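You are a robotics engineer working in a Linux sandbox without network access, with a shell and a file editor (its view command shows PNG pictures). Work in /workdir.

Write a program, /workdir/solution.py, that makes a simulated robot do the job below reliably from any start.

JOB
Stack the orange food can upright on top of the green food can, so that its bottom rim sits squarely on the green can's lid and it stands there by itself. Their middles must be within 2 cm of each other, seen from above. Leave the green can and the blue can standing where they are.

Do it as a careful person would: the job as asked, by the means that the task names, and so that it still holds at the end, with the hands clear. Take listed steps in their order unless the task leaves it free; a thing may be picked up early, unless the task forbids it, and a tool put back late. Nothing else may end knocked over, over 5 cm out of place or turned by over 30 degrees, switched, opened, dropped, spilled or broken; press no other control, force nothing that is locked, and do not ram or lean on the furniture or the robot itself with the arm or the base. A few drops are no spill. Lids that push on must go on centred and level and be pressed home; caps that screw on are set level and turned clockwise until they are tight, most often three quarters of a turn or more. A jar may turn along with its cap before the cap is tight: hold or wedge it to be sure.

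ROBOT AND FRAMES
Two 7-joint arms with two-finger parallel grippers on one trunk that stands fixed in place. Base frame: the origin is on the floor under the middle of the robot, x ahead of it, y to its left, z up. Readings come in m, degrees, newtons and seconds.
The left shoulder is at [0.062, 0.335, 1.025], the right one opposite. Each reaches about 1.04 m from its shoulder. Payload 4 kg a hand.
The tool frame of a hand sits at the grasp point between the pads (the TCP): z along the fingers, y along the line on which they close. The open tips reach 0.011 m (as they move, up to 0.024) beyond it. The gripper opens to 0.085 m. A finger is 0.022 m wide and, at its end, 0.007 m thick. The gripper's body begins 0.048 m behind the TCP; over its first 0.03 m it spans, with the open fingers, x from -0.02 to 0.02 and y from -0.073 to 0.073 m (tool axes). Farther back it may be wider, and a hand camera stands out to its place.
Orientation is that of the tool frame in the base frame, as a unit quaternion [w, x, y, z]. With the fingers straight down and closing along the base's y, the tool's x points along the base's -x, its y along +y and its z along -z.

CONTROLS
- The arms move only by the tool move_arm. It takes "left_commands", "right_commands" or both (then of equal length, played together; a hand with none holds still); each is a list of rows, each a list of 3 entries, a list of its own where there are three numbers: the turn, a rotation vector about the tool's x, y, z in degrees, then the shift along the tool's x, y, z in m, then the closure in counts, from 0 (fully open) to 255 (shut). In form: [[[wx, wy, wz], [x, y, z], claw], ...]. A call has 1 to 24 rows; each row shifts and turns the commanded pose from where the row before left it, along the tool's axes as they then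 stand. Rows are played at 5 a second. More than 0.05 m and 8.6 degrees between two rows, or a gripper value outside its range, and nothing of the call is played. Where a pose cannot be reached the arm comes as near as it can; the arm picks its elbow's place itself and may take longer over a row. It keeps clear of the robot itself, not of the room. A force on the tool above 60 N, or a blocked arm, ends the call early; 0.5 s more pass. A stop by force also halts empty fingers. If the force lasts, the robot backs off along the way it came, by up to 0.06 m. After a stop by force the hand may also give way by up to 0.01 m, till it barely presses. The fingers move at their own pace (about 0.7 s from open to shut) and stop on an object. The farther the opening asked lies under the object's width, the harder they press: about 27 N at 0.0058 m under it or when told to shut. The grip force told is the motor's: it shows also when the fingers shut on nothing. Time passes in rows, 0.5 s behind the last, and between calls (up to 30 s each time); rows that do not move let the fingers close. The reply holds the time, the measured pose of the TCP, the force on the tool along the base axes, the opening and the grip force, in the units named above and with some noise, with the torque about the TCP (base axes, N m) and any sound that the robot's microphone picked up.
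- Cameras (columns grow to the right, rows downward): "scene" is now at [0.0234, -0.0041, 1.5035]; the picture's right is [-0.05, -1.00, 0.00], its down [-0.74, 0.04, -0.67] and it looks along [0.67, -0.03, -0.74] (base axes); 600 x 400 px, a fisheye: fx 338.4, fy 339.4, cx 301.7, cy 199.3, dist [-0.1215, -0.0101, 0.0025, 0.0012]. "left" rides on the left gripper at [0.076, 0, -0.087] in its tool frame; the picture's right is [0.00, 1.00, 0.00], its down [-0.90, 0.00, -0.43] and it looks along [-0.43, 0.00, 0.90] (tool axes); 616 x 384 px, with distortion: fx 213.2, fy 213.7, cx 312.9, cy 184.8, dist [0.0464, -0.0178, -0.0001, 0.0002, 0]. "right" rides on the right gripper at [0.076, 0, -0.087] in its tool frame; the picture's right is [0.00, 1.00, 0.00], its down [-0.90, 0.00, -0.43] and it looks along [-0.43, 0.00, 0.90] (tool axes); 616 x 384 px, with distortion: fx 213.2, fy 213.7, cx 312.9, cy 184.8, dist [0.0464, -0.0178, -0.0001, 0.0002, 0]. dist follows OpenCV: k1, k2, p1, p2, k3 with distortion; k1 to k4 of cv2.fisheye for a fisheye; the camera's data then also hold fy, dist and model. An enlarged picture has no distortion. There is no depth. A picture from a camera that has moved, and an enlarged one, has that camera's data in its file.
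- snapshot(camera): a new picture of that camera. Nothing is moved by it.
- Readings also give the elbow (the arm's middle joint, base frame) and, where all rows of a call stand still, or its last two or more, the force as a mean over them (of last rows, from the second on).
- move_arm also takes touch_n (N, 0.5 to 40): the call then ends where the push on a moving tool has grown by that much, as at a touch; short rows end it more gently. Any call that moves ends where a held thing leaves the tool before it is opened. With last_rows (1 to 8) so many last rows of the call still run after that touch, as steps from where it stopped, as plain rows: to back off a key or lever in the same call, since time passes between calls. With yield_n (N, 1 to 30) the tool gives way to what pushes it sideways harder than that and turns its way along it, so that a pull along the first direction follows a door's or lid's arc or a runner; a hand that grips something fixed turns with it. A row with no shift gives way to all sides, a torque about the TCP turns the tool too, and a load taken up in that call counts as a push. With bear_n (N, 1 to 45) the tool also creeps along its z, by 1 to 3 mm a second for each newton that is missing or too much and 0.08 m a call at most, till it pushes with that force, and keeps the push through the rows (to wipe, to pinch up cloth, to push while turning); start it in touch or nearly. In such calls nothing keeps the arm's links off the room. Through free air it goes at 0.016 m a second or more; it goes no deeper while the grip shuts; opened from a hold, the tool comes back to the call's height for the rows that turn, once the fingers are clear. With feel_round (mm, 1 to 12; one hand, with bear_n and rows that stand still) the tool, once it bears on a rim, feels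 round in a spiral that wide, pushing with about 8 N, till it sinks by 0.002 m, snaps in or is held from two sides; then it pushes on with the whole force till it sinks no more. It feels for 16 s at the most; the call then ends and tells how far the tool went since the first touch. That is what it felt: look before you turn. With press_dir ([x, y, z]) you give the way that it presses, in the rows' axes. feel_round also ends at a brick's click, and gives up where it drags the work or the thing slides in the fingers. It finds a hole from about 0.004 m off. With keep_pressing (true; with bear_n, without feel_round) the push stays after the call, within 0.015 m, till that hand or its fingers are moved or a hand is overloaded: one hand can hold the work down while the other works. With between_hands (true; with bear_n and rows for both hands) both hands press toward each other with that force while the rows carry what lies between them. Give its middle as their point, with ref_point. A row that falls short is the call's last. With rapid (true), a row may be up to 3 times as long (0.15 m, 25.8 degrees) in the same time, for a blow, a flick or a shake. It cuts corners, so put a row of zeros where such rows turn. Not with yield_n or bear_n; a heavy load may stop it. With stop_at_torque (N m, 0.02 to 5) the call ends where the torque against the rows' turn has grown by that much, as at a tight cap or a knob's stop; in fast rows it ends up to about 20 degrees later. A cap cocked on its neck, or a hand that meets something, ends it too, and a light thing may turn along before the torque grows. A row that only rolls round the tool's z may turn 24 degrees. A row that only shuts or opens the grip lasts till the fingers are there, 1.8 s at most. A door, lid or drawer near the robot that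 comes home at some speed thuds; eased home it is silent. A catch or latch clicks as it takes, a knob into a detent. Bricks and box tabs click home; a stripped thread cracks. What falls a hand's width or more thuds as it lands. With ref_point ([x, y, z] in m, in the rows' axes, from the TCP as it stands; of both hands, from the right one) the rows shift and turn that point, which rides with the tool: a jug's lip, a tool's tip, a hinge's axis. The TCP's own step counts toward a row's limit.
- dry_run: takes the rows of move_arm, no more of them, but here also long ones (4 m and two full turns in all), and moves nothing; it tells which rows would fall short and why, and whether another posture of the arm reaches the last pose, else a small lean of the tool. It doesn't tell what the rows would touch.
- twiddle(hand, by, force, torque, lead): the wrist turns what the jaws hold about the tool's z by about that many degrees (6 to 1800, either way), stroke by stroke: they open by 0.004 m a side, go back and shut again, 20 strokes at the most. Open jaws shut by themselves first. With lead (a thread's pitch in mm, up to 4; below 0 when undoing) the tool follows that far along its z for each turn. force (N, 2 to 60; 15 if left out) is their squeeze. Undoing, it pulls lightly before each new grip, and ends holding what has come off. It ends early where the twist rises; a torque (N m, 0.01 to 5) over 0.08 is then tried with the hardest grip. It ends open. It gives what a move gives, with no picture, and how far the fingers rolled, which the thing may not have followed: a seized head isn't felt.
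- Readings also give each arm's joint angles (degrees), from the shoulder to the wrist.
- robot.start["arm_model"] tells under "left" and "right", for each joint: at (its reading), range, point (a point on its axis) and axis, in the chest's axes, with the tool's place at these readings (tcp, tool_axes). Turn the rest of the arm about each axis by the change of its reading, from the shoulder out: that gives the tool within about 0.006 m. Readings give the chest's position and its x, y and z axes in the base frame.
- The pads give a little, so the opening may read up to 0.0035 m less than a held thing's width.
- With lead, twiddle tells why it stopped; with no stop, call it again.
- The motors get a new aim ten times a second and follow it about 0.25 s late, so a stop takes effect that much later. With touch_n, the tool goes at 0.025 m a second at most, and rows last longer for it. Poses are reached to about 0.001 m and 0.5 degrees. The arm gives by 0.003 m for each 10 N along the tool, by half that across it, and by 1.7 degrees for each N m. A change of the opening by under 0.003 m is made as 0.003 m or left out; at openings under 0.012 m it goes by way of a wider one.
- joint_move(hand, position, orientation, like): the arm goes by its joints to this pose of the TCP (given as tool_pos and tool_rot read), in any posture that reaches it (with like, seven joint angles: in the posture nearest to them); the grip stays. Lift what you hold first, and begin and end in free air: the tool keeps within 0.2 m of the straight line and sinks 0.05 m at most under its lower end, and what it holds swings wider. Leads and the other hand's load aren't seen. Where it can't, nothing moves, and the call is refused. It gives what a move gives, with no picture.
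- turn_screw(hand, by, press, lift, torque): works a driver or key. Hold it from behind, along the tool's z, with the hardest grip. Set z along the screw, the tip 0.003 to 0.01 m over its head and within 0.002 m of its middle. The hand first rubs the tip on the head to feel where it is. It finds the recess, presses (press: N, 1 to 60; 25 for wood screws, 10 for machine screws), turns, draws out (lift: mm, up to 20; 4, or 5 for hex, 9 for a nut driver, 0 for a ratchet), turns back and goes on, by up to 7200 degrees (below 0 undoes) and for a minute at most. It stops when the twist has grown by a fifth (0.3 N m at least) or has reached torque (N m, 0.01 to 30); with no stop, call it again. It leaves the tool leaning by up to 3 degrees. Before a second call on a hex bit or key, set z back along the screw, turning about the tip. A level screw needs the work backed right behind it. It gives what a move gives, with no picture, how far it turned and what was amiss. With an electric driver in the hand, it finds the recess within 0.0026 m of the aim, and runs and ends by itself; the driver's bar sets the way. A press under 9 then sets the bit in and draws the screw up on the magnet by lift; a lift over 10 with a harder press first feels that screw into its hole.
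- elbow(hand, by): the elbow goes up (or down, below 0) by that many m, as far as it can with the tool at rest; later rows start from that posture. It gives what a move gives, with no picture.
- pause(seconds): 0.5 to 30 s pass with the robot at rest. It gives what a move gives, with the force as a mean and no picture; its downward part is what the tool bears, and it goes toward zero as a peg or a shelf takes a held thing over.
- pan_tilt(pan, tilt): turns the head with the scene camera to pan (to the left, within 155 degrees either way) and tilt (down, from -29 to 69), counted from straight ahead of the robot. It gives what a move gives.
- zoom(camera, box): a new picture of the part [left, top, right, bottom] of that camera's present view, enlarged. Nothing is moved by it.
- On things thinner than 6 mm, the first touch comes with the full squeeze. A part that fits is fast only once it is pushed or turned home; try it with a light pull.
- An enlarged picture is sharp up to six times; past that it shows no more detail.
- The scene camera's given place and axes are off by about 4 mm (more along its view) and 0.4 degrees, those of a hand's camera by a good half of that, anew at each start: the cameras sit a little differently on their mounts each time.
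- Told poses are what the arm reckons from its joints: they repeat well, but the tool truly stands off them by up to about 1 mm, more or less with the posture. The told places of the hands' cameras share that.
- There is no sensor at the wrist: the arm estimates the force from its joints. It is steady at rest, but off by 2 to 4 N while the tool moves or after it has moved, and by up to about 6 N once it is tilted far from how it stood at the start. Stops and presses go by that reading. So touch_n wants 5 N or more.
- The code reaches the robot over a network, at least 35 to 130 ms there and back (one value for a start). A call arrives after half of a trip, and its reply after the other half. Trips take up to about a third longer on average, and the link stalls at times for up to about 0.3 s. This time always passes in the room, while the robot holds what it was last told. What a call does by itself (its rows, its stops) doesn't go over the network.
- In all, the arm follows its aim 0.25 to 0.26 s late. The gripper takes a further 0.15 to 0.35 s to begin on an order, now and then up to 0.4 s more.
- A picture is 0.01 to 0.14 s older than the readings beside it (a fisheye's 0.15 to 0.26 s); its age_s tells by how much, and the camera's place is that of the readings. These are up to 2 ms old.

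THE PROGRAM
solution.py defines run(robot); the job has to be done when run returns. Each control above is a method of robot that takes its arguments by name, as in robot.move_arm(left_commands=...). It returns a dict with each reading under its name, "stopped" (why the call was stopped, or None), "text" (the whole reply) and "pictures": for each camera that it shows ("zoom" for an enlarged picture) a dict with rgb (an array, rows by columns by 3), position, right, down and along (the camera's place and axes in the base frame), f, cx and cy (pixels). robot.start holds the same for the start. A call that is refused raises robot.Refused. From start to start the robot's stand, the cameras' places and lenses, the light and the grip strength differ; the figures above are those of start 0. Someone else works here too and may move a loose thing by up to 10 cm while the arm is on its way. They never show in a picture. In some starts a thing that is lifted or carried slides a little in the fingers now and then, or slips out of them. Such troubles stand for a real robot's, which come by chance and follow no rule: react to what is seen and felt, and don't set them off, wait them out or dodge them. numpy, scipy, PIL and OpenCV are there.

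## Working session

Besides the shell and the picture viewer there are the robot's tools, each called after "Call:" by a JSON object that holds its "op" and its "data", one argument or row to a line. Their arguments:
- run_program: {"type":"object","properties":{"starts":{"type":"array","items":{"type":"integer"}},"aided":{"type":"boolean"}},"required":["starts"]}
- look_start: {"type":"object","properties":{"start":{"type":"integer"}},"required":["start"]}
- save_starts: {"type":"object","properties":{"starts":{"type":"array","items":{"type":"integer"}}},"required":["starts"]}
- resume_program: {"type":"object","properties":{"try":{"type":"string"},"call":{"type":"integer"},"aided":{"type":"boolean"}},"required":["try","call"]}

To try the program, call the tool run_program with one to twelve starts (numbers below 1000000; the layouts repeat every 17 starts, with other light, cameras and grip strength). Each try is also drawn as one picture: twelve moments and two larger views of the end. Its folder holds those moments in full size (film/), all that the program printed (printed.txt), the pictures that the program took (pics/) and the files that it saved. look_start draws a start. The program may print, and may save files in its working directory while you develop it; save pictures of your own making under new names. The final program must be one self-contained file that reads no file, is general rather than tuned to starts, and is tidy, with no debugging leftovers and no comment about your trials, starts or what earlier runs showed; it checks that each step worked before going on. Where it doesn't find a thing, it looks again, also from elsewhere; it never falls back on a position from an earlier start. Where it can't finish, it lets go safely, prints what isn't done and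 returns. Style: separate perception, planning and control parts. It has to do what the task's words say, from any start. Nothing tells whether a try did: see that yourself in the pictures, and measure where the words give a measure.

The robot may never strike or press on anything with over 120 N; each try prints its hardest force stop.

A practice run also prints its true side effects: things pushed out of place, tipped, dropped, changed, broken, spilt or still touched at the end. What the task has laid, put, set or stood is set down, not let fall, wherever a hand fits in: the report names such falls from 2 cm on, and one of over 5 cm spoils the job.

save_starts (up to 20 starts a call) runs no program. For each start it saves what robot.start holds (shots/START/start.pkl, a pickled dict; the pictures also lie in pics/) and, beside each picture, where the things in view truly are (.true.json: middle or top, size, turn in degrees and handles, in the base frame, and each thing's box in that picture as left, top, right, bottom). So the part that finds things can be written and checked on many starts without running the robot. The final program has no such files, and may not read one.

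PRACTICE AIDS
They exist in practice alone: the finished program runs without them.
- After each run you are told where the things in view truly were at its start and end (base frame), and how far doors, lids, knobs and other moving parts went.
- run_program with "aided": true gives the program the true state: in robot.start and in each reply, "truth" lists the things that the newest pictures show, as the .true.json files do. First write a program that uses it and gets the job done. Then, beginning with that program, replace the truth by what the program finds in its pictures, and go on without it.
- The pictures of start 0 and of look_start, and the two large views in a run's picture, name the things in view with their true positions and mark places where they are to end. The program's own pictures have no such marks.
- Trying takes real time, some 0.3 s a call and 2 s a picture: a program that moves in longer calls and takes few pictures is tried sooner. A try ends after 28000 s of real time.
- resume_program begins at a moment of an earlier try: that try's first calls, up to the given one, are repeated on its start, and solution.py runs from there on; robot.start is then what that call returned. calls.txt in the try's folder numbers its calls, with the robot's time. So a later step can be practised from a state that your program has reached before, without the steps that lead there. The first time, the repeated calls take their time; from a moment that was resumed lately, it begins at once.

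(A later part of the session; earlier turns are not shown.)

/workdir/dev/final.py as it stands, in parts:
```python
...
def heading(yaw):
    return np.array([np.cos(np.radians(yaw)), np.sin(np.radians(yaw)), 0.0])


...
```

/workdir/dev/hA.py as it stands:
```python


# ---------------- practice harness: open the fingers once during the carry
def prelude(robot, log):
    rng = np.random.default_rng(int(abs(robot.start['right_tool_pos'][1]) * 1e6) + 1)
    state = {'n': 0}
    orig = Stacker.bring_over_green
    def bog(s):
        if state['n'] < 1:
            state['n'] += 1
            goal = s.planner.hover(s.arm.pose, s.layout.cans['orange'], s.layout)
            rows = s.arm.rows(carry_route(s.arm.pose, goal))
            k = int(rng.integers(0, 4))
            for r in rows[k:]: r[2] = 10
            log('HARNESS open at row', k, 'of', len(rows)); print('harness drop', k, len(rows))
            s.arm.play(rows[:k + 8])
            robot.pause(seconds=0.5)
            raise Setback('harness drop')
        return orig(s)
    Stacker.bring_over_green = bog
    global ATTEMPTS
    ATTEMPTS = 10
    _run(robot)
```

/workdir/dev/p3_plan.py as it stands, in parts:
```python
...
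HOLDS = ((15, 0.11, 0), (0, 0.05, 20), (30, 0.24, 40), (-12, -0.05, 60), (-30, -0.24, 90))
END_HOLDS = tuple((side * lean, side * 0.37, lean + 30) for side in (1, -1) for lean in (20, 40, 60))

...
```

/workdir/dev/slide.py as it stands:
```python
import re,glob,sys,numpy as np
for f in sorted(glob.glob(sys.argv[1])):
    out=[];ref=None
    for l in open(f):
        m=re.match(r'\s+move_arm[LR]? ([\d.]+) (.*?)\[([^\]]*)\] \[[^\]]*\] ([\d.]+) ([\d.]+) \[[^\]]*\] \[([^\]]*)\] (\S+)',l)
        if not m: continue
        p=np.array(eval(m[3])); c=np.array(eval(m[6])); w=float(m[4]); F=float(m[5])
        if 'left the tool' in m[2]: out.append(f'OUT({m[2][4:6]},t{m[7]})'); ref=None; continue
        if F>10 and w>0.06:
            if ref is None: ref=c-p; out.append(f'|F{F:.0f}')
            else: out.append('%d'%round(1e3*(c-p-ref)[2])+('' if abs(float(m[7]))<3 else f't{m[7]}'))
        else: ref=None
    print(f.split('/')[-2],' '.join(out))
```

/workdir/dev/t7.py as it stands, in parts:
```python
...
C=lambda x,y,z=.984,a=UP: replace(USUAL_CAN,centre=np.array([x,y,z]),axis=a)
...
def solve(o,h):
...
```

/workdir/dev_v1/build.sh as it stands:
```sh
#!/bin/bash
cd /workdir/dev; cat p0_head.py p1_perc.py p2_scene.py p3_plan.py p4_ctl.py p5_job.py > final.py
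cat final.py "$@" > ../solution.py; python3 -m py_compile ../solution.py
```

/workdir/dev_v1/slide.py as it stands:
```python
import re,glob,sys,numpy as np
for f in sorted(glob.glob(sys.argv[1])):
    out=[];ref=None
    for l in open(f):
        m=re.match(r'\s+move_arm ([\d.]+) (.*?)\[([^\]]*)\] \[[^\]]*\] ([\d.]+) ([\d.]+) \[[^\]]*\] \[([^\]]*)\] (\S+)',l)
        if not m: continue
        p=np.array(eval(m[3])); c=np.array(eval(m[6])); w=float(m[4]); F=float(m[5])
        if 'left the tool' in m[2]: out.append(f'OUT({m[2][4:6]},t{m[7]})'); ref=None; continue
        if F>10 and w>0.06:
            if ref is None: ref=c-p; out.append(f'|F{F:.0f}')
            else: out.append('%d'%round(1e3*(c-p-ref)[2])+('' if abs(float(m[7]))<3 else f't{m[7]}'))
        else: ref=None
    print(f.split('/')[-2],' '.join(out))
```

Call:
{"op": "run_program", "data": {
  "starts": [5000,5001,5003,5006,5009,5012,770022,770025,770030,770033,770037,5005],
  "aided": true
}}

```text
start 5000: the program ran to its end; ended at 116 s after 80 calls; force stops 0; side effects: none; picture: runs/015_start5000/film.png
truly, at the start (base frame, m): peaches can middle [0.7, -0.09, 0.984], turned 0.0 degrees; sauerkraut can middle [0.73, 0.09, 0.984], turned 0.0 degrees
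truly, at the end (base frame, m): peaches can middle [0.73, 0.09, 1.092], turned -7.0 degrees; sauerkraut can middle [0.73, 0.09, 0.984], turned 0.0 degrees; grey bowl middle [0.885, 0.447, 0.962], turned 0.0 degrees; foil ball middle [0.919, 0.302, 0.941], turned 3.0 degrees; sweetcorn can middle [0.88, -0.02, 0.984], turned 0.0 degrees; vitamin c box middle [0.985, 0.375, 0.98], turned -65.0 degrees
truly, parts that move: drawer unit top drawer slides from 0 (shut) to 400 (open) mm: 0 at the start, 0 to 0 on the way, 0 at the end; drawer unit third drawer slides from 0 (shut) to 400 (open) mm: 0 at the start, 0 to 0 on the way, 0 at the end
harness drop 0 11
Starting over: harness drop.
Done: the orange can stands on the green one, 0 mm off its middle.

start 5001: the program ran to its end; ended at 76 s after 42 calls; force stops 0; side effects: food can tipped; food can was dropped, not set down; picture: runs/015_start5001/film.png
truly, at the start (base frame, m): peaches can middle [0.75, -0.14, 0.984], turned 0.0 degrees; sauerkraut can middle [0.78, 0.04, 0.984], turned 0.0 degrees
truly, at the end (base frame, m): peaches can middle [0.822, -0.019, 0.967], turned -56.0 degrees; sauerkraut can middle [0.779, 0.041, 0.984], turned 0.0 degrees; grey bowl middle [0.935, 0.397, 0.962], turned 0.0 degrees; foil ball middle [0.969, 0.252, 0.941], turned 3.0 degrees
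truly, parts that move: drawer unit top drawer slides from 0 (shut) to 400 (open) mm: 0 at the start, 0 to 0 on the way, 0 at the end
harness drop 2 11
Starting over: harness drop.
Not done: the orange can is not known to stand on the green one; neither hand has a clear way to the orange can.

start 5003: the program ran to its end; ended at 112 s after 80 calls; force stops 0; side effects: none; picture: runs/015_start5003/film.png
truly, at the start (base frame, m): peaches can middle [0.7, -0.09, 0.984], turned 0.0 degrees; sauerkraut can middle [0.73, 0.09, 0.984], turned 0.0 degrees
truly, at the end (base frame, m): peaches can middle [0.731, 0.09, 1.092], turned -5.0 degrees; sauerkraut can middle [0.73, 0.09, 0.984], turned 0.0 degrees; grey bowl middle [0.885, 0.447, 0.962], turned 0.0 degrees; foil ball middle [0.919, 0.302, 0.941], turned 3.0 degrees; sweetcorn can middle [0.88, -0.02, 0.984], turned 0.0 degrees; vitamin c box middle [0.985, 0.375, 0.98], turned -65.0 degrees
truly, parts that move: drawer unit top drawer slides from 0 (shut) to 400 (open) mm: 0 at the start, 0 to 0 on the way, 0 at the end
harness drop 0 11
Starting over: harness drop.
Done: the orange can stands on the green one, 1 mm off its middle.

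start 5006: the program ran to its end; ended at 109 s after 80 calls; force stops 0; side effects: none; picture: runs/015_start5006/film.png
truly, at the start (base frame, m): peaches can middle [0.7, -0.09, 0.984], turned 0.0 degrees; sauerkraut can middle [0.73, 0.09, 0.984], turned 0.0 degrees
truly, at the end (base frame, m): peaches can middle [0.729, 0.091, 1.092], turned -4.0 degrees; sauerkraut can middle [0.73, 0.09, 0.984], turned 0.0 degrees; grey bowl middle [0.885, 0.447, 0.962], turned 0.0 degrees; foil ball middle [0.919, 0.302, 0.941], turned 3.0 degrees; sweetcorn can middle [0.88, -0.02, 0.984], turned 0.0 degrees; vitamin c box middle [0.985, 0.375, 0.98], turned -65.0 degrees
truly, parts that move: drawer unit top drawer slides from 0 (shut) to 400 (open) mm: 0 at the start, 0 to 0 on the way, 0 at the end; drawer unit third drawer slides from 0 (shut) to 400 (open) mm: 0 at the start, 0 to 0 on the way, 0 at the end
harness drop 1 11
Starting over: harness drop.
Done: the orange can stands on the green one, 1 mm off its middle.

start 5009: the program ran to its end; ended at 197 s after 120 calls; force stops 0; side effects: none; picture: runs/015_start5009/film.png
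truly, at the start (base frame, m): peaches can middle [0.7, -0.09, 0.984], turned 0.0 degrees; sauerkraut can middle [0.73, 0.09, 0.984], turned 0.0 degrees
truly, at the end (base frame, m): peaches can middle [0.734, 0.092, 1.092], turned 76.0 degrees; sauerkraut can middle [0.732, 0.093, 0.984], turned 1.0 degrees; grey bowl middle [0.885, 0.447, 0.962], turned 0.0 degrees; foil ball middle [0.919, 0.302, 0.941], turned 3.0 degrees; sweetcorn can middle [0.88, -0.02, 0.984], turned 0.0 degrees; vitamin c box middle [0.985, 0.375, 0.98], turned -65.0 degrees
truly, parts that move: drawer unit top drawer slides from 0 (shut) to 400 (open) mm: 0 at the start, 0 to 0 on the way, 0 at the end; drawer unit third drawer slides from 0 (shut) to 400 (open) mm: 0 at the start, 0 to 0 on the way, 0 at the end; coffee mill crank turns from 0 (shut) to 360 (open) degrees: -0 at the start, -0 to -0 on the way, -0 at the end
Starting over: the orange can is no longer where it was.
harness drop 3 12
Starting over: harness drop.
Done: the orange can stands on the green one, 2 mm off its middle.

start 5012: the program ran to its end; ended at 169 s after 127 calls; force stops 0; side effects: none; picture: runs/015_start5012/film.png
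truly, at the start (base frame, m): peaches can middle [0.75, -0.09, 0.984], turned 0.0 degrees; sauerkraut can middle [0.78, 0.09, 0.984], turned 0.0 degrees
truly, at the end (base frame, m): peaches can middle [0.78, 0.09, 1.092], turned 4.0 degrees; sauerkraut can middle [0.78, 0.09, 0.984], turned 0.0 degrees; grey bowl middle [0.935, 0.447, 0.962], turned 0.0 degrees; foil ball middle [0.969, 0.302, 0.941], turned 3.0 degrees
truly, parts that move: drawer unit top drawer slides from 0 (shut) to 400 (open) mm: 0 at the start, 0 to 0 on the way, 0 at the end; drawer unit third drawer slides from 0 (shut) to 400 (open) mm: 0 at the start, 0 to 0 on the way, 0 at the end; coffee mill crank turns from 0 (shut) to 360 (open) degrees: -0 at the start, -0 to -0 on the way, -0 at the end
harness drop 2 12
Starting over: harness drop.
Starting over: the can slipped out of the fingers.
Starting over: the orange can is no longer where it was.
Done: the orange can stands on the green one, 1 mm off its middle.

start 770022: the program ran to its end; ended at 127 s after 100 calls; force stops 0; side effects: none; picture: runs/015_start770022/film.png
truly, at the start (base frame, m): peaches can middle [0.75, -0.09, 0.984], turned 0.0 degrees; sauerkraut can middle [0.78, 0.09, 0.984], turned 0.0 degrees
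truly, at the end (base frame, m): peaches can middle [0.781, 0.089, 1.092], turned -3.0 degrees; sauerkraut can middle [0.78, 0.09, 0.984], turned 0.0 degrees; grey bowl middle [0.935, 0.447, 0.962], turned 0.0 degrees; foil ball middle [0.969, 0.302, 0.941], turned 3.0 degrees
truly, parts that move: drawer unit top drawer slides from 0 (shut) to 400 (open) mm: 0 at the start, 0 to 0 on the way, 0 at the end; drawer unit third drawer slides from 0 (shut) to 400 (open) mm: 0 at the start, 0 to 0 on the way, 0 at the end
Starting over: the orange can is no longer where it was.
harness drop 1 7
Starting over: harness drop.
Done: the orange can stands on the green one, 2 mm off its middle.

start 770025: the program ran to its end; ended at 136 s after 100 calls; force stops 0; side effects: none; picture: runs/015_start770025/film.png
truly, at the start (base frame, m): peaches can middle [0.75, -0.09, 0.984], turned 0.0 degrees; sauerkraut can middle [0.78, 0.09, 0.984], turned 0.0 degrees
truly, at the end (base frame, m): peaches can middle [0.781, 0.089, 1.092], turned 1.0 degrees; sauerkraut can middle [0.78, 0.09, 0.984], turned 0.0 degrees; grey bowl middle [0.935, 0.447, 0.962], turned 0.0 degrees; foil ball middle [0.969, 0.302, 0.941], turned 3.0 degrees
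truly, parts that move: drawer unit top drawer slides from 0 (shut) to 400 (open) mm: 0 at the start, 0 to 0 on the way, 0 at the end; drawer unit third drawer slides from 0 (shut) to 400 (open) mm: 0 at the start, 0 to 0 on the way, 0 at the end
Starting over: the orange can is no longer where it was.
harness drop 3 13
Starting over: harness drop.
Done: the orange can stands on the green one, 1 mm off its middle.

start 770030: the program ran to its end; ended at 131 s after 100 calls; force stops 0; side effects: none; picture: runs/015_start770030/film.png
truly, at the start (base frame, m): peaches can middle [0.7, -0.09, 0.984], turned 0.0 degrees; sauerkraut can middle [0.73, 0.09, 0.984], turned 0.0 degrees
truly, at the end (base frame, m): peaches can middle [0.729, 0.091, 1.092], turned 7.0 degrees; sauerkraut can middle [0.73, 0.09, 0.984], turned 0.0 degrees; grey bowl middle [0.885, 0.447, 0.962], turned 0.0 degrees; foil ball middle [0.919, 0.302, 0.941], turned 3.0 degrees; sweetcorn can middle [0.88, -0.02, 0.984], turned 0.0 degrees; vitamin c box middle [0.985, 0.375, 0.98], turned -65.0 degrees
truly, parts that move: drawer unit top drawer slides from 0 (shut) to 400 (open) mm: 0 at the start, 0 to 0 on the way, 0 at the end; drawer unit third drawer slides from 0 (shut) to 400 (open) mm: 0 at the start, 0 to 0 on the way, 0 at the end
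Starting over: the orange can is no longer where it was.
harness drop 1 11
Starting over: harness drop.
Done: the orange can stands on the green one, 1 mm off its middle.

start 770033: the program ran to its end; ended at 144 s after 112 calls; force stops 0; side effects: none; picture: runs/015_start770033/film.png
truly, at the start (base frame, m): peaches can middle [0.75, -0.09, 0.984], turned 0.0 degrees; sauerkraut can middle [0.78, 0.09, 0.984], turned 0.0 degrees
truly, at the end (base frame, m): peaches can middle [0.78, 0.091, 1.092], turned 37.0 degrees; sauerkraut can middle [0.78, 0.09, 0.984], turned 0.0 degrees; grey bowl middle [0.935, 0.447, 0.962], turned 0.0 degrees; foil ball middle [0.969, 0.302, 0.941], turned 3.0 degrees
truly, parts that move: drawer unit top drawer slides from 0 (shut) to 400 (open) mm: 0 at the start, 0 to 0 on the way, 0 at the end; drawer unit third drawer slides from 0 (shut) to 400 (open) mm: 0 at the start, 0 to 0 on the way, 0 at the end
harness drop 3 11
Starting over: harness drop.
Starting over: the can has slid too far in the fingers.
Done: the orange can stands on the green one, 1 mm off its middle.

start 770037: the program ran to its end; ended at 175 s after 132 calls; force stops 0; side effects: none; picture: runs/015_start770037/film.png
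truly, at the start (base frame, m): peaches can middle [0.7, -0.09, 0.984], turned 0.0 degrees; sauerkraut can middle [0.73, 0.09, 0.984], turned 0.0 degrees
truly, at the end (base frame, m): peaches can middle [0.73, 0.09, 1.092], turned -3.0 degrees; sauerkraut can middle [0.73, 0.09, 0.984], turned 0.0 degrees; grey bowl middle [0.885, 0.447, 0.962], turned 0.0 degrees; foil ball middle [0.919, 0.302, 0.941], turned 3.0 degrees; sweetcorn can middle [0.88, -0.02, 0.984], turned 0.0 degrees; vitamin c box middle [0.985, 0.375, 0.98], turned -65.0 degrees
truly, parts that move: drawer unit top drawer slides from 0 (shut) to 400 (open) mm: 0 at the start, 0 to 0 on the way, 0 at the end; drawer unit third drawer slides from 0 (shut) to 400 (open) mm: 0 at the start, 0 to 0 on the way, 0 at the end
Starting over: the orange can is no longer where it was.
harness drop 1 9
Starting over: harness drop.
Starting over: the can has slid too far in the fingers.
Done: the orange can stands on the green one, 1 mm off its middle.

start 5005: the program ran to its end; ended at 153 s after 97 calls; force stops 0; side effects: none; picture: runs/015_start5005/film.png
truly, at the start (base frame, m): peaches can middle [0.75, -0.09, 0.984], turned 0.0 degrees; sauerkraut can middle [0.78, 0.09, 0.984], turned 0.0 degrees
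truly, at the end (base frame, m): peaches can middle [0.78, 0.091, 1.092], turned -31.0 degrees; sauerkraut can middle [0.78, 0.09, 0.984], turned 0.0 degrees; grey bowl middle [0.935, 0.447, 0.962], turned 0.0 degrees; foil ball middle [0.969, 0.302, 0.941], turned 3.0 degrees
truly, parts that move: drawer unit top drawer slides from 0 (shut) to 400 (open) mm: 0 at the start, 0 to 0 on the way, 0 at the end; coffee mill crank turns from 0 (shut) to 360 (open) degrees: -0 at the start, -0 to -0 on the way, -0 at the end; drawer unit third drawer slides from 0 (shut) to 400 (open) mm: 0 at the start, 0 to 0 on the way, 0 at the end
Starting over: the orange can is no longer where it was.
harness drop 1 14
Starting over: harness drop.
Done: the orange can stands on the green one, 1 mm off its middle.
```

```bash
cd /workdir/dev; python3 slide.py '/workdir/runs/015_start*/log.txt'; grep -h PICK ../runs/015_start*/log.txt | grep -v "pitch 15"; cat > stats.py <<'E'
import re,glob,sys,numpy as np
R={}
for f in glob.glob(sys.argv[1]):
    prev=''
    for l in open(f):
        m=re.match(r'(survey_from|check_unmoved|look_at_load) \d+ (\[.*?\)\])',l)
        if m and 'RAISED' not in prev:
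            r=eval(m[2])
            last=dict(r)
            for c,v in last.items(): R.setdefault((m[1],c),[]).append((v,f.split('/')[-2]))
            if m[1]=='survey_from' and len(r)>3: R.setdefault(('wide','o'),[]).append((r[-4][1],f.split('/')[-2])); R.setdefault(('wide','b'),[]).append((r[0][1],f.split('/')[-2]))
        elif m: R.setdefault(('raised',''),[]).append((-eval(m[2])[-1][1],f.split('/')[-2]))
        prev=l
for k,v in sorted(R.items()): print(k,len(v),sorted(v)[:3],np.median([x[0] for x in v]))
E
python3 stats.py '/workdir/runs/01[125]_start*/log.txt'; tail -4 ../runs/015_start5001/log.txt | cut -c1-200; python3 lk.py 015_start5001 -1
```

```text
015_start5000 |F32 0 |F32 0 0 -1
015_start5001 |F28 0
015_start5003 |F22 -1 |F21 0 0 0
015_start5005 |F32 0 |F33 -7 -7 -6 -7
015_start5006 |F23 -1 |F23 -1 0 0
015_start5009 |F32 0 |F32 0t91 0t90 |F32 -2 -2 -2
015_start5012 |F44 -5 |F43 OUT(7 ,t0) |F43 1 -7 -7
015_start770022 |F20 0 |F21 -15 -15 -15
015_start770025 |F39 -1 |F38 0 0 0
015_start770030 |F44 0 |F44 1 -3 -4
015_start770033 |F30 1 |F30 -46 -45 OUT(4 ,t0) |F30 0 0 0
015_start770037 |F29 0 |F29 -44 -44 -45 |F29 0 0 0
PICK right pick 213 yaw 26 pitch 70 local [-5.4 -0.   4.4] axis [-4.4  9.  -0. ]
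PICK right aside 285 yaw 29 pitch 50 local [30.4 -0.  25.5] axis [8.7 4.8 0. ]
PICK right pick 165 yaw -12 pitch 70 local [-5.4 -0.   4.4] axis [2.  9.8 0. ]
('check_unmoved', 'g') 148 [(0.56, '011_start13'), (0.56, '011_start13'), (0.58, '012_start2')] 0.64
('check_unmoved', 'o') 217 [(0.48, '011_start9'), (0.49, '011_start9'), (0.52, '011_start13')] 0.59
('look_at_load', 'g') 114 [(0.33, '012_start1'), (0.37, '011_start7'), (0.44, '011_start9')] 0.6
('look_at_load', 'o') 114 [(0.4, '015_start5009'), (0.42, '015_start5009'), (0.44, '012_start3')] 0.52
('raised', '') 16 [(-0.23, '015_start5005'), (-0.21, '011_start12'), (-0.17, '015_start5012')] -0.04
('survey_from', 'b') 124 [(0.6, '015_start5009'), (0.61, '011_start10'), (0.61, '015_start5012')] 0.64
('survey_from', 'g') 124 [(0.61, '011_start11'), (0.61, '011_start13'), (0.61, '012_start7')] 0.65
('survey_from', 'o') 124 [(0.51, '015_start5001'), (0.52, '015_start5009'), (0.53, '011_start9')] 0.59
('wide', 'b') 124 [(0.39, '012_start0'), (0.41, '012_start4'), (0.44, '012_start3')] 0.52
('wide', 'o') 124 [(0.37, '015_start5001'), (0.47, '011_start10'), (0.47, '011_start11')] 0.52
  move_armR 52.9  [0.6926, -0.0075, 1.1582] [0.2, 2.1, -3.1] 0.0851 0.0 [ 45.  22.  25. 104.  23. -22. -29.] [0.822, -0.019, 0.967] 90
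  move_armR 56.8  [0.5604, -0.2706, 1.1502] [-1.6, 1.4, -1.2] 0.0851 0.0 [ 22.  -4.  30. 131.  64. -30. -48.] [0.822, -0.019, 0.967] 90
survey_from 7 [('b', 0.5), ('o', 0.08), ('o', 0.37), ('g', 0.63), ('b', 0.63), ('o', 0.51)] g:[-0.1  1.9 -0.7] t0 b:[-1.   2.7 -0.5] t0 o:[-1.1  1.7 -1.6] t90
choose_pick RAISED Stuck('neither hand has a clear way to the orange can')
{'name': 'peaches can', 'centre': [0.822, -0.019, 0.967], 'size': [0.074, 0.074, 0.108], 'yaw': -56.0, 'tilt': 90, 'foot_top_z': [0.926, 1.007]}
```

View /workdir/look.png

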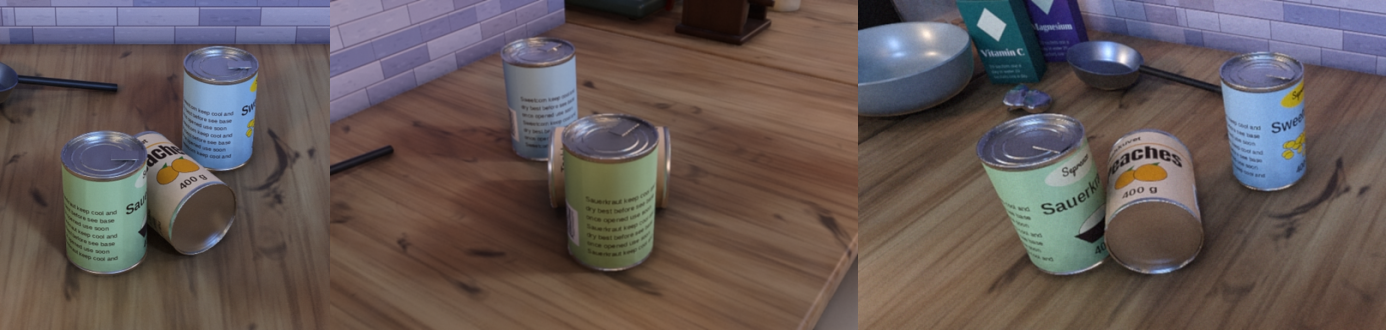

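```bash
cd /workdir/dev; grep -B4 -A3 "put_down" ../runs/015_start770033/log.txt | cut -c1-200; echo; grep -B2 -A6 "0.33)" ../runs/012_start1/log.txt | cut -c1-200;  grep -h "look_at_load" ../runs/012_start5/log.txt | cut -c1-200; grep -h -A1 RAISED ../runs/015_start5005/log.txt ../runs/011_start12/log.txt | cut -c1-200
python3 - <<'E'
s=open('p3_plan.py').read()
s=s.replace("END_HOLDS = tuple((side * lean, side * 0.37, lean + 30) for side in (1, -1) for lean in (20, 40, 60))",
"""END_HOLDS = tuple((end * lean, end * along, cost) for end in (1, -1) for lean, along, cost in
                  ((20, 0.37, 50), (40, 0.37, 70), (60, 0.37, 90), (45, 0.45, 140), (65, 0.5, 180)))""")
open('p3_plan.py','w').write(s)
E
./build.sh dbg.py hA.py
python3 - <<'E'
from t7 import *
print(solve(C(.822,-.019,.967,heading(34)),(.75,-.14)))
E
(OMP_NUM_THREADS=1 timeout 550 python3 t7.py 1 60 > a.txt & OMP_NUM_THREADS=1 timeout 550 python3 t7.py 2 60 > b.txt; wait); cat a.txt b.txt | wc -l;  cat a.txt b.txt | sort | grep -E "NONE|LOOP"
```

```text
  move_armR 84.9  [0.7582, -0.0151, 1.136] [2.3, 0.9, -3.5] 0.0736 30.0 [ 29.  33.  24.  91.  61. -39. -60.] [0.761, -0.013, 1.073] 0
look_at_load 11 [('o', 0.54), ('g', 0.63)] g:[-2.3 -1.2  3.7] t0 b:[-2.9  0.3  5.1] t0 o:[-2.3 -0.7  3.4] t0
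  move_armR 87.5  [0.7571, -0.015, 1.1367] [2.3, 0.6, -5.6] 0.0736 29.5 [ 30.  32.  24.  92.  60. -39. -58.] [0.761, -0.013, 1.074] 0
  move_armR 88.8 row 4 (right hand): the held thing left the tool; t [0.757, -0.0148, 1.116] [3.0, 0.2, 0.5] 0.0281 2.2 [ 30.  34.  25.  93.  56. -42. -55.] [0.8, -0.032, 0.984] 0
put_down 11 [] g:[-2.3 -1.2  3.7] t0 b:[-2.9  0.3  5.1] t0 o:[-41.3  18.3  92.4] t0
  move_armR 91.0  [0.7571, -0.015, 1.1162] [3.1, 0.4, 0.8] 0.0851 0.0 [ 30.  34.  25.  93.  56. -42. -55.] [0.8, -0.032, 0.984] 0
  move_armR 93.7  [0.6838, -0.0784, 1.1501] [2.5, -0.4, 1.0] 0.0851 0.0 [ 27.  22.  25. 107.  62. -45. -53.] [0.8, -0.032, 0.984] 0
  move_armR 96.9  [0.5595, -0.2696, 1.15] [3.5, 0.7, 0.6] 0.0851 0.0 [ 23.  -4.  32. 131.  64. -29. -48.] [0.8, -0.032, 0.984] 0

look_at_load 19 [('o', 0.47), ('g', 0.65)] g:[ 0.8  0.  -0. ] t0 b:[2.9 2.1 1.3] t0 o:[1.7 0.1 3.2] t1
  move_armR 139.0  [0.7223, 0.1589, 1.1304] [-3.2, 0.7, -3.5] 0.0736 28.9 [ 44.  36.  12.  83.  12. -14. -18.] [0.722, 0.158, 1.117] 1
look_at_load 21 [('o', 0.54), ('g', 0.02), ('o', 0.53), ('g', 0.33)] g:[0.9 0.9 3.6] t0 b:[2.9 2.1 1.3] t0 o:[0.7 1.  3.1] t2
  move_armR 144.0  [0.7817, 0.0907, 1.1343] [-6.5, 2.1, -2.0] 0.0736 28.8 [ 25.  38.  -4.  79.  29. -13. -24.] [0.781, 0.09, 1.118] 0
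look_at_load 22 [('o', 0.57), ('g', 0.6)] g:[1.5 1.  1.7] t0 b:[2.9 2.1 1.3] t0 o:[1.6 1.2 2. ] t1
  move_armR 148.1 row 10 (right hand): the force on the tool changed  [0.7815, 0.0908, 1.1083] [-5.2, 0.9, 2.0] 0.0736 28.2 [ 27.  40.  -1.  81.  26. -18. -22.] [0.781, 0.09, 1.092] 0
look_at_load 23 [('o', 0.54), ('g', 0.58)] g:[1.7 0.8 1.8] t0 b:[2.9 2.1 1.3] t0 o:[1.8 1.2 2.2] t0
  move_armR 150.7  [0.7819, 0.0912, 1.1092] [-6.0, 1.6, 2.8] 0.0848 0.1 [ 27.  40.  -1.  81.  26. -17. -23.] [0.781, 0.09, 1.092] 0
  move_armR 153.4  [0.7023, 0.0348, 1.1495] [-5.3, 0.2, 1.6] 0.0848 0.0 [ 24.  26.  -2.  98.  27. -20. -22.] [0.781, 0.09, 1.092] 0
look_at_load 5 [('o', 0.53), ('g', 0.59)] g:[-1.3 -0.1  0.2] t0 b:[-1.2 -0.4  0.4] t0 o:[-0.2  1.2 -0.7] t1
look_at_load 7 [('o', 0.53), ('g', 0.01), ('o', 0.51), ('g', 0.53)] g:[-1.   0.5 -0.9] t0 b:[-1.2 -0.4  0.4] t0 o:[-0.1  1.2 -0.6] t1
look_at_load 8 [('o', 0.52), ('g', 0.6)] g:[-0.1 -0.2 -0.3] t0 b:[-1.2 -0.4  0.4] t0 o:[-0.9  0.7 -0.7] t1
look_at_load 9 [('o', 0.48), ('g', 0.6)] g:[ 0.1 -0.3 -0.7] t0 b:[-1.2 -0.4  0.4] t0 o:[-0.8  0.7 -0.4] t0
check_unmoved RAISED Setback('the orange can is no longer where it was')
check_unmoved 3 [('g', 0.63), ('o', 0.23)] g:[ 1.7 -0.5  3.2] t0 b:[ 1.2 -0.   3.6] t0 o:[-57.2  65.    3.1] t0
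--
check_unmoved RAISED Setback('the orange can is no longer where it was')
check_unmoved 9 [('g', 0.66), ('o', 0.21)] g:[-1.   1.9  3. ] t0 b:[-1.   1.9  2.6] t0 o:[-14.3  75.5   2.6] t0
 rA(c533 y47 p21) rP(c190 y42 p67)
120
lie (0.7, -0.09) [0.153 0.009] 279 gap 0.025  lA(c611 y-50 p42) NONE 1s
lie (0.75, -0.09) [ 0.073 -0.063] 262 gap 0.007  NONE 0s
lie (0.75, -0.09) [ 0.108 -0.04 ] 201 gap 0.007  NONE 0s
lie (0.75, -0.09) [0.115 0.061] 111 gap 0.055  NONE 1s
lie (0.75, -0.14) [ 0.099 -0.017] 127 gap 0.000  NONE 0s
```

```bash
cd /workdir/dev; cat build.sh; wc -l *.py; cat p0_head.py p1_perc.py
```

```text
#!/bin/bash
cd /workdir/dev; cat p0_head.py p1_perc.py p2_scene.py p3_plan.py p4_ctl.py p5_job.py > final.py
cat final.py "$@" > ../solution.py; python3 -m py_compile ../solution.py
    33 col.py
    33 data.py
    56 dbg.py
  1247 final.py
    23 hA.py
    41 hB.py
     6 ids.py
    39 kin.py
    27 lk.py
    10 mos.py
   166 p0_head.py
   278 p1_perc.py
   201 p2_scene.py
   253 p3_plan.py
    92 p4_ctl.py
   257 p5_job.py
    13 slide.py
    14 stats.py
    10 t.py
    10 t1.py
    12 t10.py
    19 t11.py
    19 t12.py
    41 t2.py
    27 t3.py
    10 t4.py
    16 t5.py
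    13 t6.py
    34 t7.py
    14 t8.py
    10 t9.py
  3024 total
"""Stack the orange food can on the green one.

The right hand takes the orange can from the side, sets it on the green can and
lets go. The left hand only holds its camera at the side of the work.

Parts: geometry, perception (pictures -> cans), planning (cans -> poses of the
hand), control (poses -> calls of the robot), and the job that ties them up.
"""
from copy import copy
from dataclasses import dataclass, replace
from functools import partial

import cv2
import numpy as np
from scipy.ndimage import gaussian_filter1d
from scipy.optimize import least_squares
from scipy.spatial.transform import Rotation

# ================================================================== geometry

UP = np.array([0.0, 0.0, 1.0])


def unit(vectors):
    return vectors / np.maximum(np.linalg.norm(vectors, axis=-1, keepdims=True), 1e-9)


def turn(rotvec):
    return Rotation.from_rotvec(rotvec).as_matrix()


def angle_between(a, b):
    return float(np.degrees(np.arccos(np.clip(unit(a) @ unit(b), -1, 1))))


def crosswise(axis):
    """Two unit vectors square to the axis and to each other."""
    return np.linalg.svd(axis[None])[2][1:]


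def swing(a, b):
    """The shortest turn that takes direction a to b, as a rotation vector."""
    axis = np.cross(a, b)
    if np.linalg.norm(axis) < 1e-6:
        axis = crosswise(a)[0]
    return unit(axis) * np.radians(angle_between(a, b))


def level_distance(a, b):
    return float(np.linalg.norm((a - b)[:2]))


def heading(yaw):
    return np.array([np.cos(np.radians(yaw)), np.sin(np.radians(yaw)), 0.0])


def grid(low, high, step):
    """All points of a lattice between two corners, one a row."""
    ticks = [np.arange(a, b + step / 2, step) for a, b in zip(low, high)]
    return np.stack(np.meshgrid(*ticks, indexing="ij"), -1).reshape(-1, len(ticks))


@dataclass(frozen=True, eq=False)
class Pose:
    """A frame: its origin, and its axes as the columns of a matrix."""
    position: np.ndarray
    axes: np.ndarray

    def shifted(self, by):
        return Pose(self.position + by, self.axes)

    def to_world(self, points):
        return self.position + np.asarray(points) @ self.axes.T

    def to_local(self, points):
        return (np.asarray(points) - self.position) @ self.axes

    def turned(self, rotation, about):
        return Pose(about + rotation @ (self.position - about), rotation @ self.axes)


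@dataclass(frozen=True, eq=False)
class Cylinder:
    """A can (its axis points to the lid) or a piece of an arm."""
    centre: np.ndarray
    axis: np.ndarray
    radius: float
    height: float

    @staticmethod
    def between(a, b, radius):
        return Cylinder((a + b) / 2, unit(b - a), radius, float(np.linalg.norm(b - a)))

    @property
    def top(self):
        return self.centre + self.axis * self.height / 2

    @property
    def bottom(self):
        return self.centre - self.axis * self.height / 2

    @property
    def tilt(self):
        return angle_between(self.axis, UP)

    @property
    def lying(self):
        return abs(self.tilt - 90) < 45

    def shifted(self, by):
        return replace(self, centre=self.centre + by)

    def carried(self, start, end):
        """Where it ends up if it rides with a frame from one pose to another."""
        return replace(self, centre=end.to_world(start.to_local(self.centre)),
                       axis=end.axes @ start.axes.T @ self.axis)

    def surface(self):
        """Points all over its side, rims included."""
        angles = np.arange(16)[:, None] * np.pi / 8
        ring = self.radius * np.hstack([np.cos(angles), np.sin(angles)]) @ crosswise(self.axis)
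        spine = np.linspace(self.bottom, self.top, int(self.height / 0.02) + 2)
        return (spine[:, None] + ring).reshape(-1, 3)

    def distance(self, points):
        """From each point to the surface; below zero inside."""
        offset = points - self.centre
        along = offset @ self.axis
        across = np.linalg.norm(offset - along[..., None] * self.axis, axis=-1)
        out = np.stack([across - self.radius, np.abs(along) - self.height / 2], -1)
        return np.linalg.norm(np.maximum(out, 0), axis=-1) + np.minimum(out.max(-1), 0)

    def gap_to(self, others):
        """The room between it and the nearest of the others."""
        return min([other.distance(self.surface()).min() for other in others], default=1.0)

    def hides(self, eye, points):
        """Whether it stands on the line of sight to each point."""
        start, ray = eye - self.centre, points - eye
        start_along, ray_along = start @ self.axis, ray @ self.axis + 1e-9
        start_across = start - start_along * self.axis
        ray_across = ray - ray_along[..., None] * self.axis
        a = (ray_across ** 2).sum(-1) + 1e-12
        b = ray_across @ start_across
        square = b * b - a * (start_across @ start_across - self.radius ** 2)
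        root = np.sqrt(np.maximum(square, 0))
        ends = [(side * self.height / 2 - start_along) / ray_along for side in (-1, 1)]
        enters = np.maximum(np.maximum((-b - root) / a, np.minimum(*ends)), 0)
        leaves = np.minimum(np.minimum((-b + root) / a, np.maximum(*ends)), 1)
        return (square > 0) & (enters < leaves)


def hand_shape(tool, opening):
    """The gripper, the wrist and what is mounted on them, as cylinders."""
    pieces = [((0, 0, -0.062), (0, 0, -0.16), 0.038),                 # body
              ((0, 0, -0.16), (0, 0, -0.35), 0.048),                  # wrist
              ((0.08, 0, -0.096), (0.095, 0, -0.128), 0.028),         # camera
              ((0.055, -0.045, -0.18), (0.055, 0.045, -0.18), 0.025),  # sensor housing
              ((-0.04, 0, -0.11), (-0.04, 0, -0.14), 0.018)]          # plug
    for side in (-1, 1):
        pad = side * (opening / 2 + 0.003)
        pieces += [((edge, pad, 0.016), (edge, pad, -0.03), 0.007) for edge in (-0.005, 0.005)]
        pieces.append(((0, pad + side * 0.011, -0.025), (0, side * 0.05, -0.085), 0.022))
    return [Cylinder.between(*tool.to_world([a, b]), radius) for a, b, radius in pieces]


# ================================================================ perception

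USUAL_CAN = Cylinder(np.zeros(3), UP, 0.037, 0.108)   # a 400 g can; the fit measures the size
BEAD = 0.006                                          # bare metal between the label and an end
FLARE, ROUNDING = 0.0005, 0.001                       # the rim: how it stands out, its edge
HUES = {"orange": (20, 45), "green": (120, 60), "blue": (210, 35), "metal": (235, 75)}
MOUNT_ERROR = {"scene": (0.003, 0.3), "left": (0.0015, 0.17), "right": (0.0015, 0.17)}  # m, deg
EDGE_ERROR = 0.0015         # of one edge point, in m
BRIGHTNESS_WEIGHT = 0.5     # shading and print change the brightness more than the colour


def camera_pose(picture):
    return Pose(np.array(picture["position"]),
                np.stack([picture[key] for key in ("right", "down", "along")], 1))


class View:
    """An enlarged picture, which has no distortion, with its camera's place."""

    def __init__(self, camera, picture, mount, blockers=()):
        self.camera = camera
        self.told = camera_pose(picture)
        self.focal = picture["f"]
        self.middle = np.array([picture["cx"], picture["cy"]]) - 0.5
        self.blockers = list(blockers)
        self.mount, self.pose = mount, self.mounted(mount)
        red, green, blue = cv2.split(np.log(picture["rgb"].astype(np.float32) + 8))
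        self.colours = cv2.merge([BRIGHTNESS_WEIGHT * (red + green + blue) / 3,
                                  red - (green + blue) / 2, 0.866 * (green - blue)])

    def mounted(self, mount):
        """The camera's pose if it sits off its told one by this shift and turn."""
        return Pose(self.told.to_world(mount[:3]), self.told.axes @ turn(mount[3:]))

    def remounted(self, mount):
        view = copy(self)
        view.mount, view.pose = mount, self.mounted(mount)
        return view

    def project(self, points, pose=None):
        local = (pose or self.pose).to_local(points)
        return self.focal * local[..., :2] / np.maximum(local[..., 2:], 1e-3) + self.middle

    def scale(self, point):
        """Pixels for each metre at that point."""
        return self.focal / max(self.pose.to_local(point)[2], 0.05)

    def shows(self, points, others):
        """Which points are in the picture and hidden neither by the arms nor by the
        other things. With `others` None, nothing is taken to hide them."""
        size = np.array(self.colours.shape[1::-1])
        pixels = self.project(points)
        shown = ((pixels > 2) & (pixels < size - 3)).all(-1)
        for blocker in () if others is None else (*self.blockers, *others):
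            shown &= ~blocker.hides(self.pose.position, points)
        return shown

    def blurred(self, pixels):
        return cv2.GaussianBlur(self.colours, (0, 0), max(pixels, 0.6))


def sample(image, pixels):
    """The image's values at a table of pixel places."""
    return cv2.remap(image, pixels.astype(np.float32), None, cv2.INTER_LINEAR,
                     borderMode=cv2.BORDER_REPLICATE)


def likeness(colours, name):
    """How well each colour goes with the named one, from 0 to 1."""
    hue, spread = HUES[name]
    off = (np.degrees(np.arctan2(colours[..., 2], colours[..., 1])) - hue + 180) % 360 - 180
    strength = np.hypot(colours[..., 1], colours[..., 2])
    return np.clip(3 * (1.15 - np.abs(off) / spread), 0, 1) * np.clip(strength / 0.06, 0, 1)


class Aspect:
    """What is seen from one eye of a can that is tried at many centres."""

    def __init__(self, can, centres, eye):
        self.can, self.centres = can, centres[:, None]
        to_eye = eye - self.centres
        along = to_eye @ can.axis
        across = to_eye - along[..., None] * can.axis
        self.front = unit(across)
        self.side = np.cross(can.axis, self.front)
        self.grazing = np.arccos(np.minimum(can.radius / np.linalg.norm(across, axis=-1), 0.99))
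        self.near_end = np.sign(along)
        self.end_shown = np.abs(along) > can.height / 2 + 0.15 * np.linalg.norm(to_eye, axis=-1)

    def points(self, angles, heights, outward=0.0):
        ring = np.cos(angles)[..., None] * self.front + np.sin(angles)[..., None] * self.side
        return (self.centres + (self.can.radius + outward) * ring
                + np.asarray(heights)[..., None] * self.can.axis)

    def outline(self, count):
        """Points on the two flanks, the label's nearer edge and the outer halves of both
        rims; a point a little further along the line for each; which ones exist."""
        spots = (np.arange(count) + 0.5) / count * 2 - 1
        label = self.near_end * (self.can.height / 2 - BEAD)
        rim = self.near_end * (self.can.height / 2 - ROUNDING)
        grazing = self.grazing * np.ones(count)

        def lines(s):
            return np.concatenate([self.points(grazing, s * label),
                                   self.points(-grazing, s * label),
                                   self.points(0.9 * s * grazing, label),
                                   self.points(0.9 * s * grazing, -rim, FLARE),
                                   self.points(np.pi + s * (np.pi - grazing), rim, FLARE)], 1)

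        exists = np.ones((len(self.centres), 5 * count), bool)
        exists[:, -count:] = self.end_shown
        return lines(spots), lines(spots + 0.01), exists

    def label(self):
        angles, heights = grid((-0.6, -0.6), (0.6, 0.6), 0.4).T
        return self.points(angles * self.grazing, heights * self.can.height / 2)

    def end(self):
        return self.points(np.arange(6) * np.pi / 3, self.near_end * self.can.height / 2,
                           -0.4 * self.can.radius)


def normals_of(view, points, further):
    tangents = unit(view.project(further) - view.project(points))
    return np.stack([-tangents[..., 1], tangents[..., 0]], -1)


def shown_mean(values, shown, otherwise):
    """The mean over each row's shown values, drawn to `otherwise` where few are shown."""
    return ((values * shown).sum(-1) + otherwise) / (shown.sum(-1) + 1)


class Matcher:
    """Rates in one view how much a can of some colour seems to be at many places."""

    def __init__(self, view, colour, around, blur):
        self.view = view
        pixels = blur * view.scale(around)
        smooth = view.blurred(pixels)
        self.slopes = [cv2.Sobel(smooth, cv2.CV_32F, *d) * max(pixels, 1) / 8
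                       for d in ((1, 0), (0, 1))]
        self.label_map = likeness(smooth, colour).astype(np.float32)
        self.metal_map = likeness(smooth, "metal").astype(np.float32)
        self.needs_lid = colour == "orange"      # that hue is the wood's too

    def rate(self, can, centres, others):
        """A rating from 0 to 1 for each centre, and the share of its outline in view."""
        view = self.view
        aspect = Aspect(can, centres, view.pose.position)
        points, further, exists = aspect.outline(8)
        shown = exists & view.shows(points, others)
        normals, pixels = normals_of(view, points, further), view.project(points)
        slope_x, slope_y = (sample(slope, pixels) for slope in self.slopes)
        across = np.linalg.norm(slope_x * normals[..., :1] + slope_y * normals[..., 1:], axis=-1)
        along = np.linalg.norm(slope_y * normals[..., :1] - slope_x * normals[..., 1:], axis=-1)
        edge = shown_mean((across - along) / (across + along + 0.02), shown, 0)
        label = aspect.label()
        coloured = shown_mean(sample(self.label_map, view.project(label)),
                              view.shows(label, others), 0.7)
        rating = np.maximum(edge, 0) * np.minimum(coloured / 0.7, 1)
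        if self.needs_lid and not can.lying:     # a lying can's ends mirror the wood
            end = aspect.end()
            metal = shown_mean(sample(self.metal_map, view.project(end)),
                               view.shows(end, others) & aspect.end_shown, 0.7)
            rating *= np.minimum(0.3 + metal, 1)
        return rating, shown.sum(-1) / exists.sum(-1)


def search(views, colour, shapes, centres, others=(), blur=0.003):
    """The best rated can among these shapes at these centres, and its rating."""
    matchers = [Matcher(view, colour, centres.mean(0), blur) for view in views]

    def rate(shape, places, hiding):
        ratings, shares = np.stack([m.rate(shape, places, hiding) for m in matchers], 1)
        return (ratings * shares).sum(0) / np.maximum(shares.sum(0), 0.4 * len(views))

    best, best_rating = None, -1.0
    for shape in shapes:
        places = centres
        if len(places) > 400:
            chunks = np.array_split(places, len(places) // 3000 + 1)
            rough = np.concatenate([rate(shape, chunk, None) for chunk in chunks])
            places = places[np.argsort(-rough)[:400]]
        ratings = rate(shape, places, others)
        if ratings.max() > best_rating:
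            best, best_rating = replace(shape, centre=places[ratings.argmax()]), ratings.max()
    return best, float(best_rating)


def find_edges(view, can, others, slack):
    """The picture's edges along a can's outline, which may be off by `slack` metres.

    Gives the outline's points, their normals in the picture, the edges' pixels and
    their weights; None if too little of the can is in view."""
    aspect = Aspect(can, can.centre[None], view.pose.position)
    points, further, exists = (part[0] for part in aspect.outline(20))
    shown = exists & view.shows(points, others)
    if shown.sum() < 15:
        return None
    points, normals = points[shown], normals_of(view, points[shown], further[shown])
    pixels, scale = view.project(points), view.scale(can.centre)
    step, near = 0.00025 * scale, 6                    # quarter millimetres
    loose = int(slack / 0.00025)
    half = max(4, round(1.5 / step))                   # width on each side of an edge
    offsets = np.arange(-loose - near - half, loose + near + half + 1) * step
    tangents = normals[:, ::-1] * [1, -1]
    image = view.blurred(0.0003 * scale)
    profiles = np.mean([sample(image, (pixels + side * scale * tangents)[:, None]
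                               + offsets[:, None] * normals[:, None])
                        for side in np.linspace(-0.0015, 0.0015, 5)], 0)
    kernel = np.r_[-np.ones(half), 0, np.ones(half)][None] / half
    steps = np.linalg.norm(cv2.filter2D(profiles, -1, kernel), axis=-1)[:, half:-half]
    rows, middle = np.arange(len(points)), loose + near

    shifts = grid((-loose, -loose), (loose, loose), 2)
    shifts = shifts[np.linalg.norm(shifts, axis=1) <= loose]
    places = middle + np.rint(shifts @ normals.T).astype(int)
    places = places[(steps / (steps + 0.1))[rows, places].sum(1).argmax()]

    window = steps[rows[:, None], places[:, None] + np.arange(-near, near + 1)]
    peaks = window.argmax(1)
    weights = window.max(1) / (window.max(1) + 0.05) * (peaks > 0) * (peaks < 2 * near)
    edges = pixels + ((places + peaks - near - middle) * step)[:, None] * normals
    return points, normals, edges, weights


def fit(views, cans, slack, fixed=(), tilting=(), sizing=False):
    """Move the cans, and the cameras on their mounts, till outlines and edges agree.

    `fixed` cans only hide things. The cans whose indices are in `tilting` may tilt,
    and with `sizing` their common size is fitted too. Gives the cans and the views."""
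    count = 5 * len(cans)
    spread = np.concatenate(
        [[0.03] * 3 + [0.2 if i in tilting else 1e-7] * 2 for i in range(len(cans))]
        + [[0.002, 0.003] if sizing else [1e-8, 1e-8]]
        + [np.repeat([shift, np.radians(twist)], 3)
           for shift, twist in (MOUNT_ERROR[view.camera] for view in views)])
    sideways = [crosswise(can.axis) for can in cans]

    def state(scaled):
        values = scaled * spread
        wider, taller = values[count:count + 2]
        moved = [Cylinder(can.centre + own[:3], unit(can.axis + own[3:] @ across),
                          can.radius + wider, can.height + taller)
                 for can, across, own in zip(cans, sideways, values[:count].reshape(-1, 5))]
        return moved, [view.remounted(mount)
                       for view, mount in zip(views, values[count + 2:].reshape(-1, 6))]

    def misfit(scaled, anchors, matches, tolerance):
        moved, seen = state(scaled)
        parts = [scaled]
        for v, i, (points, normals, edges, weights) in matches:
            old, new = anchors[i], moved[i]
            along = (points - old.centre) @ old.axis
            across = points - old.centre - along[:, None] * old.axis
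            across = across - (across @ new.axis)[:, None] * new.axis
            points = (new.centre + across * new.radius / old.radius
                      + along[:, None] * new.axis * new.height / old.height)
            gaps = ((seen[v].project(points) - edges) * normals).sum(1) / seen[v].scale(old.centre)
            softened = np.sign(gaps) * tolerance * np.sqrt(np.log1p((gaps / tolerance) ** 2))
            parts.append(weights * softened / EDGE_ERROR)
        return np.concatenate(parts)

    scaled = np.concatenate([np.zeros(count + 2)] + [view.mount for view in views]) / spread
    for reach in (slack, slack / 2, slack / 4, 0):
        now, seen = state(scaled)
        matches = [(v, i, find_edges(view, can, (*fixed, *now[:i], *now[i + 1:]), reach))
                   for v, view in enumerate(seen) for i, can in enumerate(now)]
        matches = [match for match in matches if match[2] is not None]
        scaled = least_squares(misfit, scaled, args=(now, matches, 0.0007 + reach / 3),
                               ftol=1e-4, max_nfev=15).x
    return state(scaled)


def rating_of(views, colour, can, others=()):
    return search(views, colour, [can], can.centre[None], others, blur=0.0015)[1]
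```

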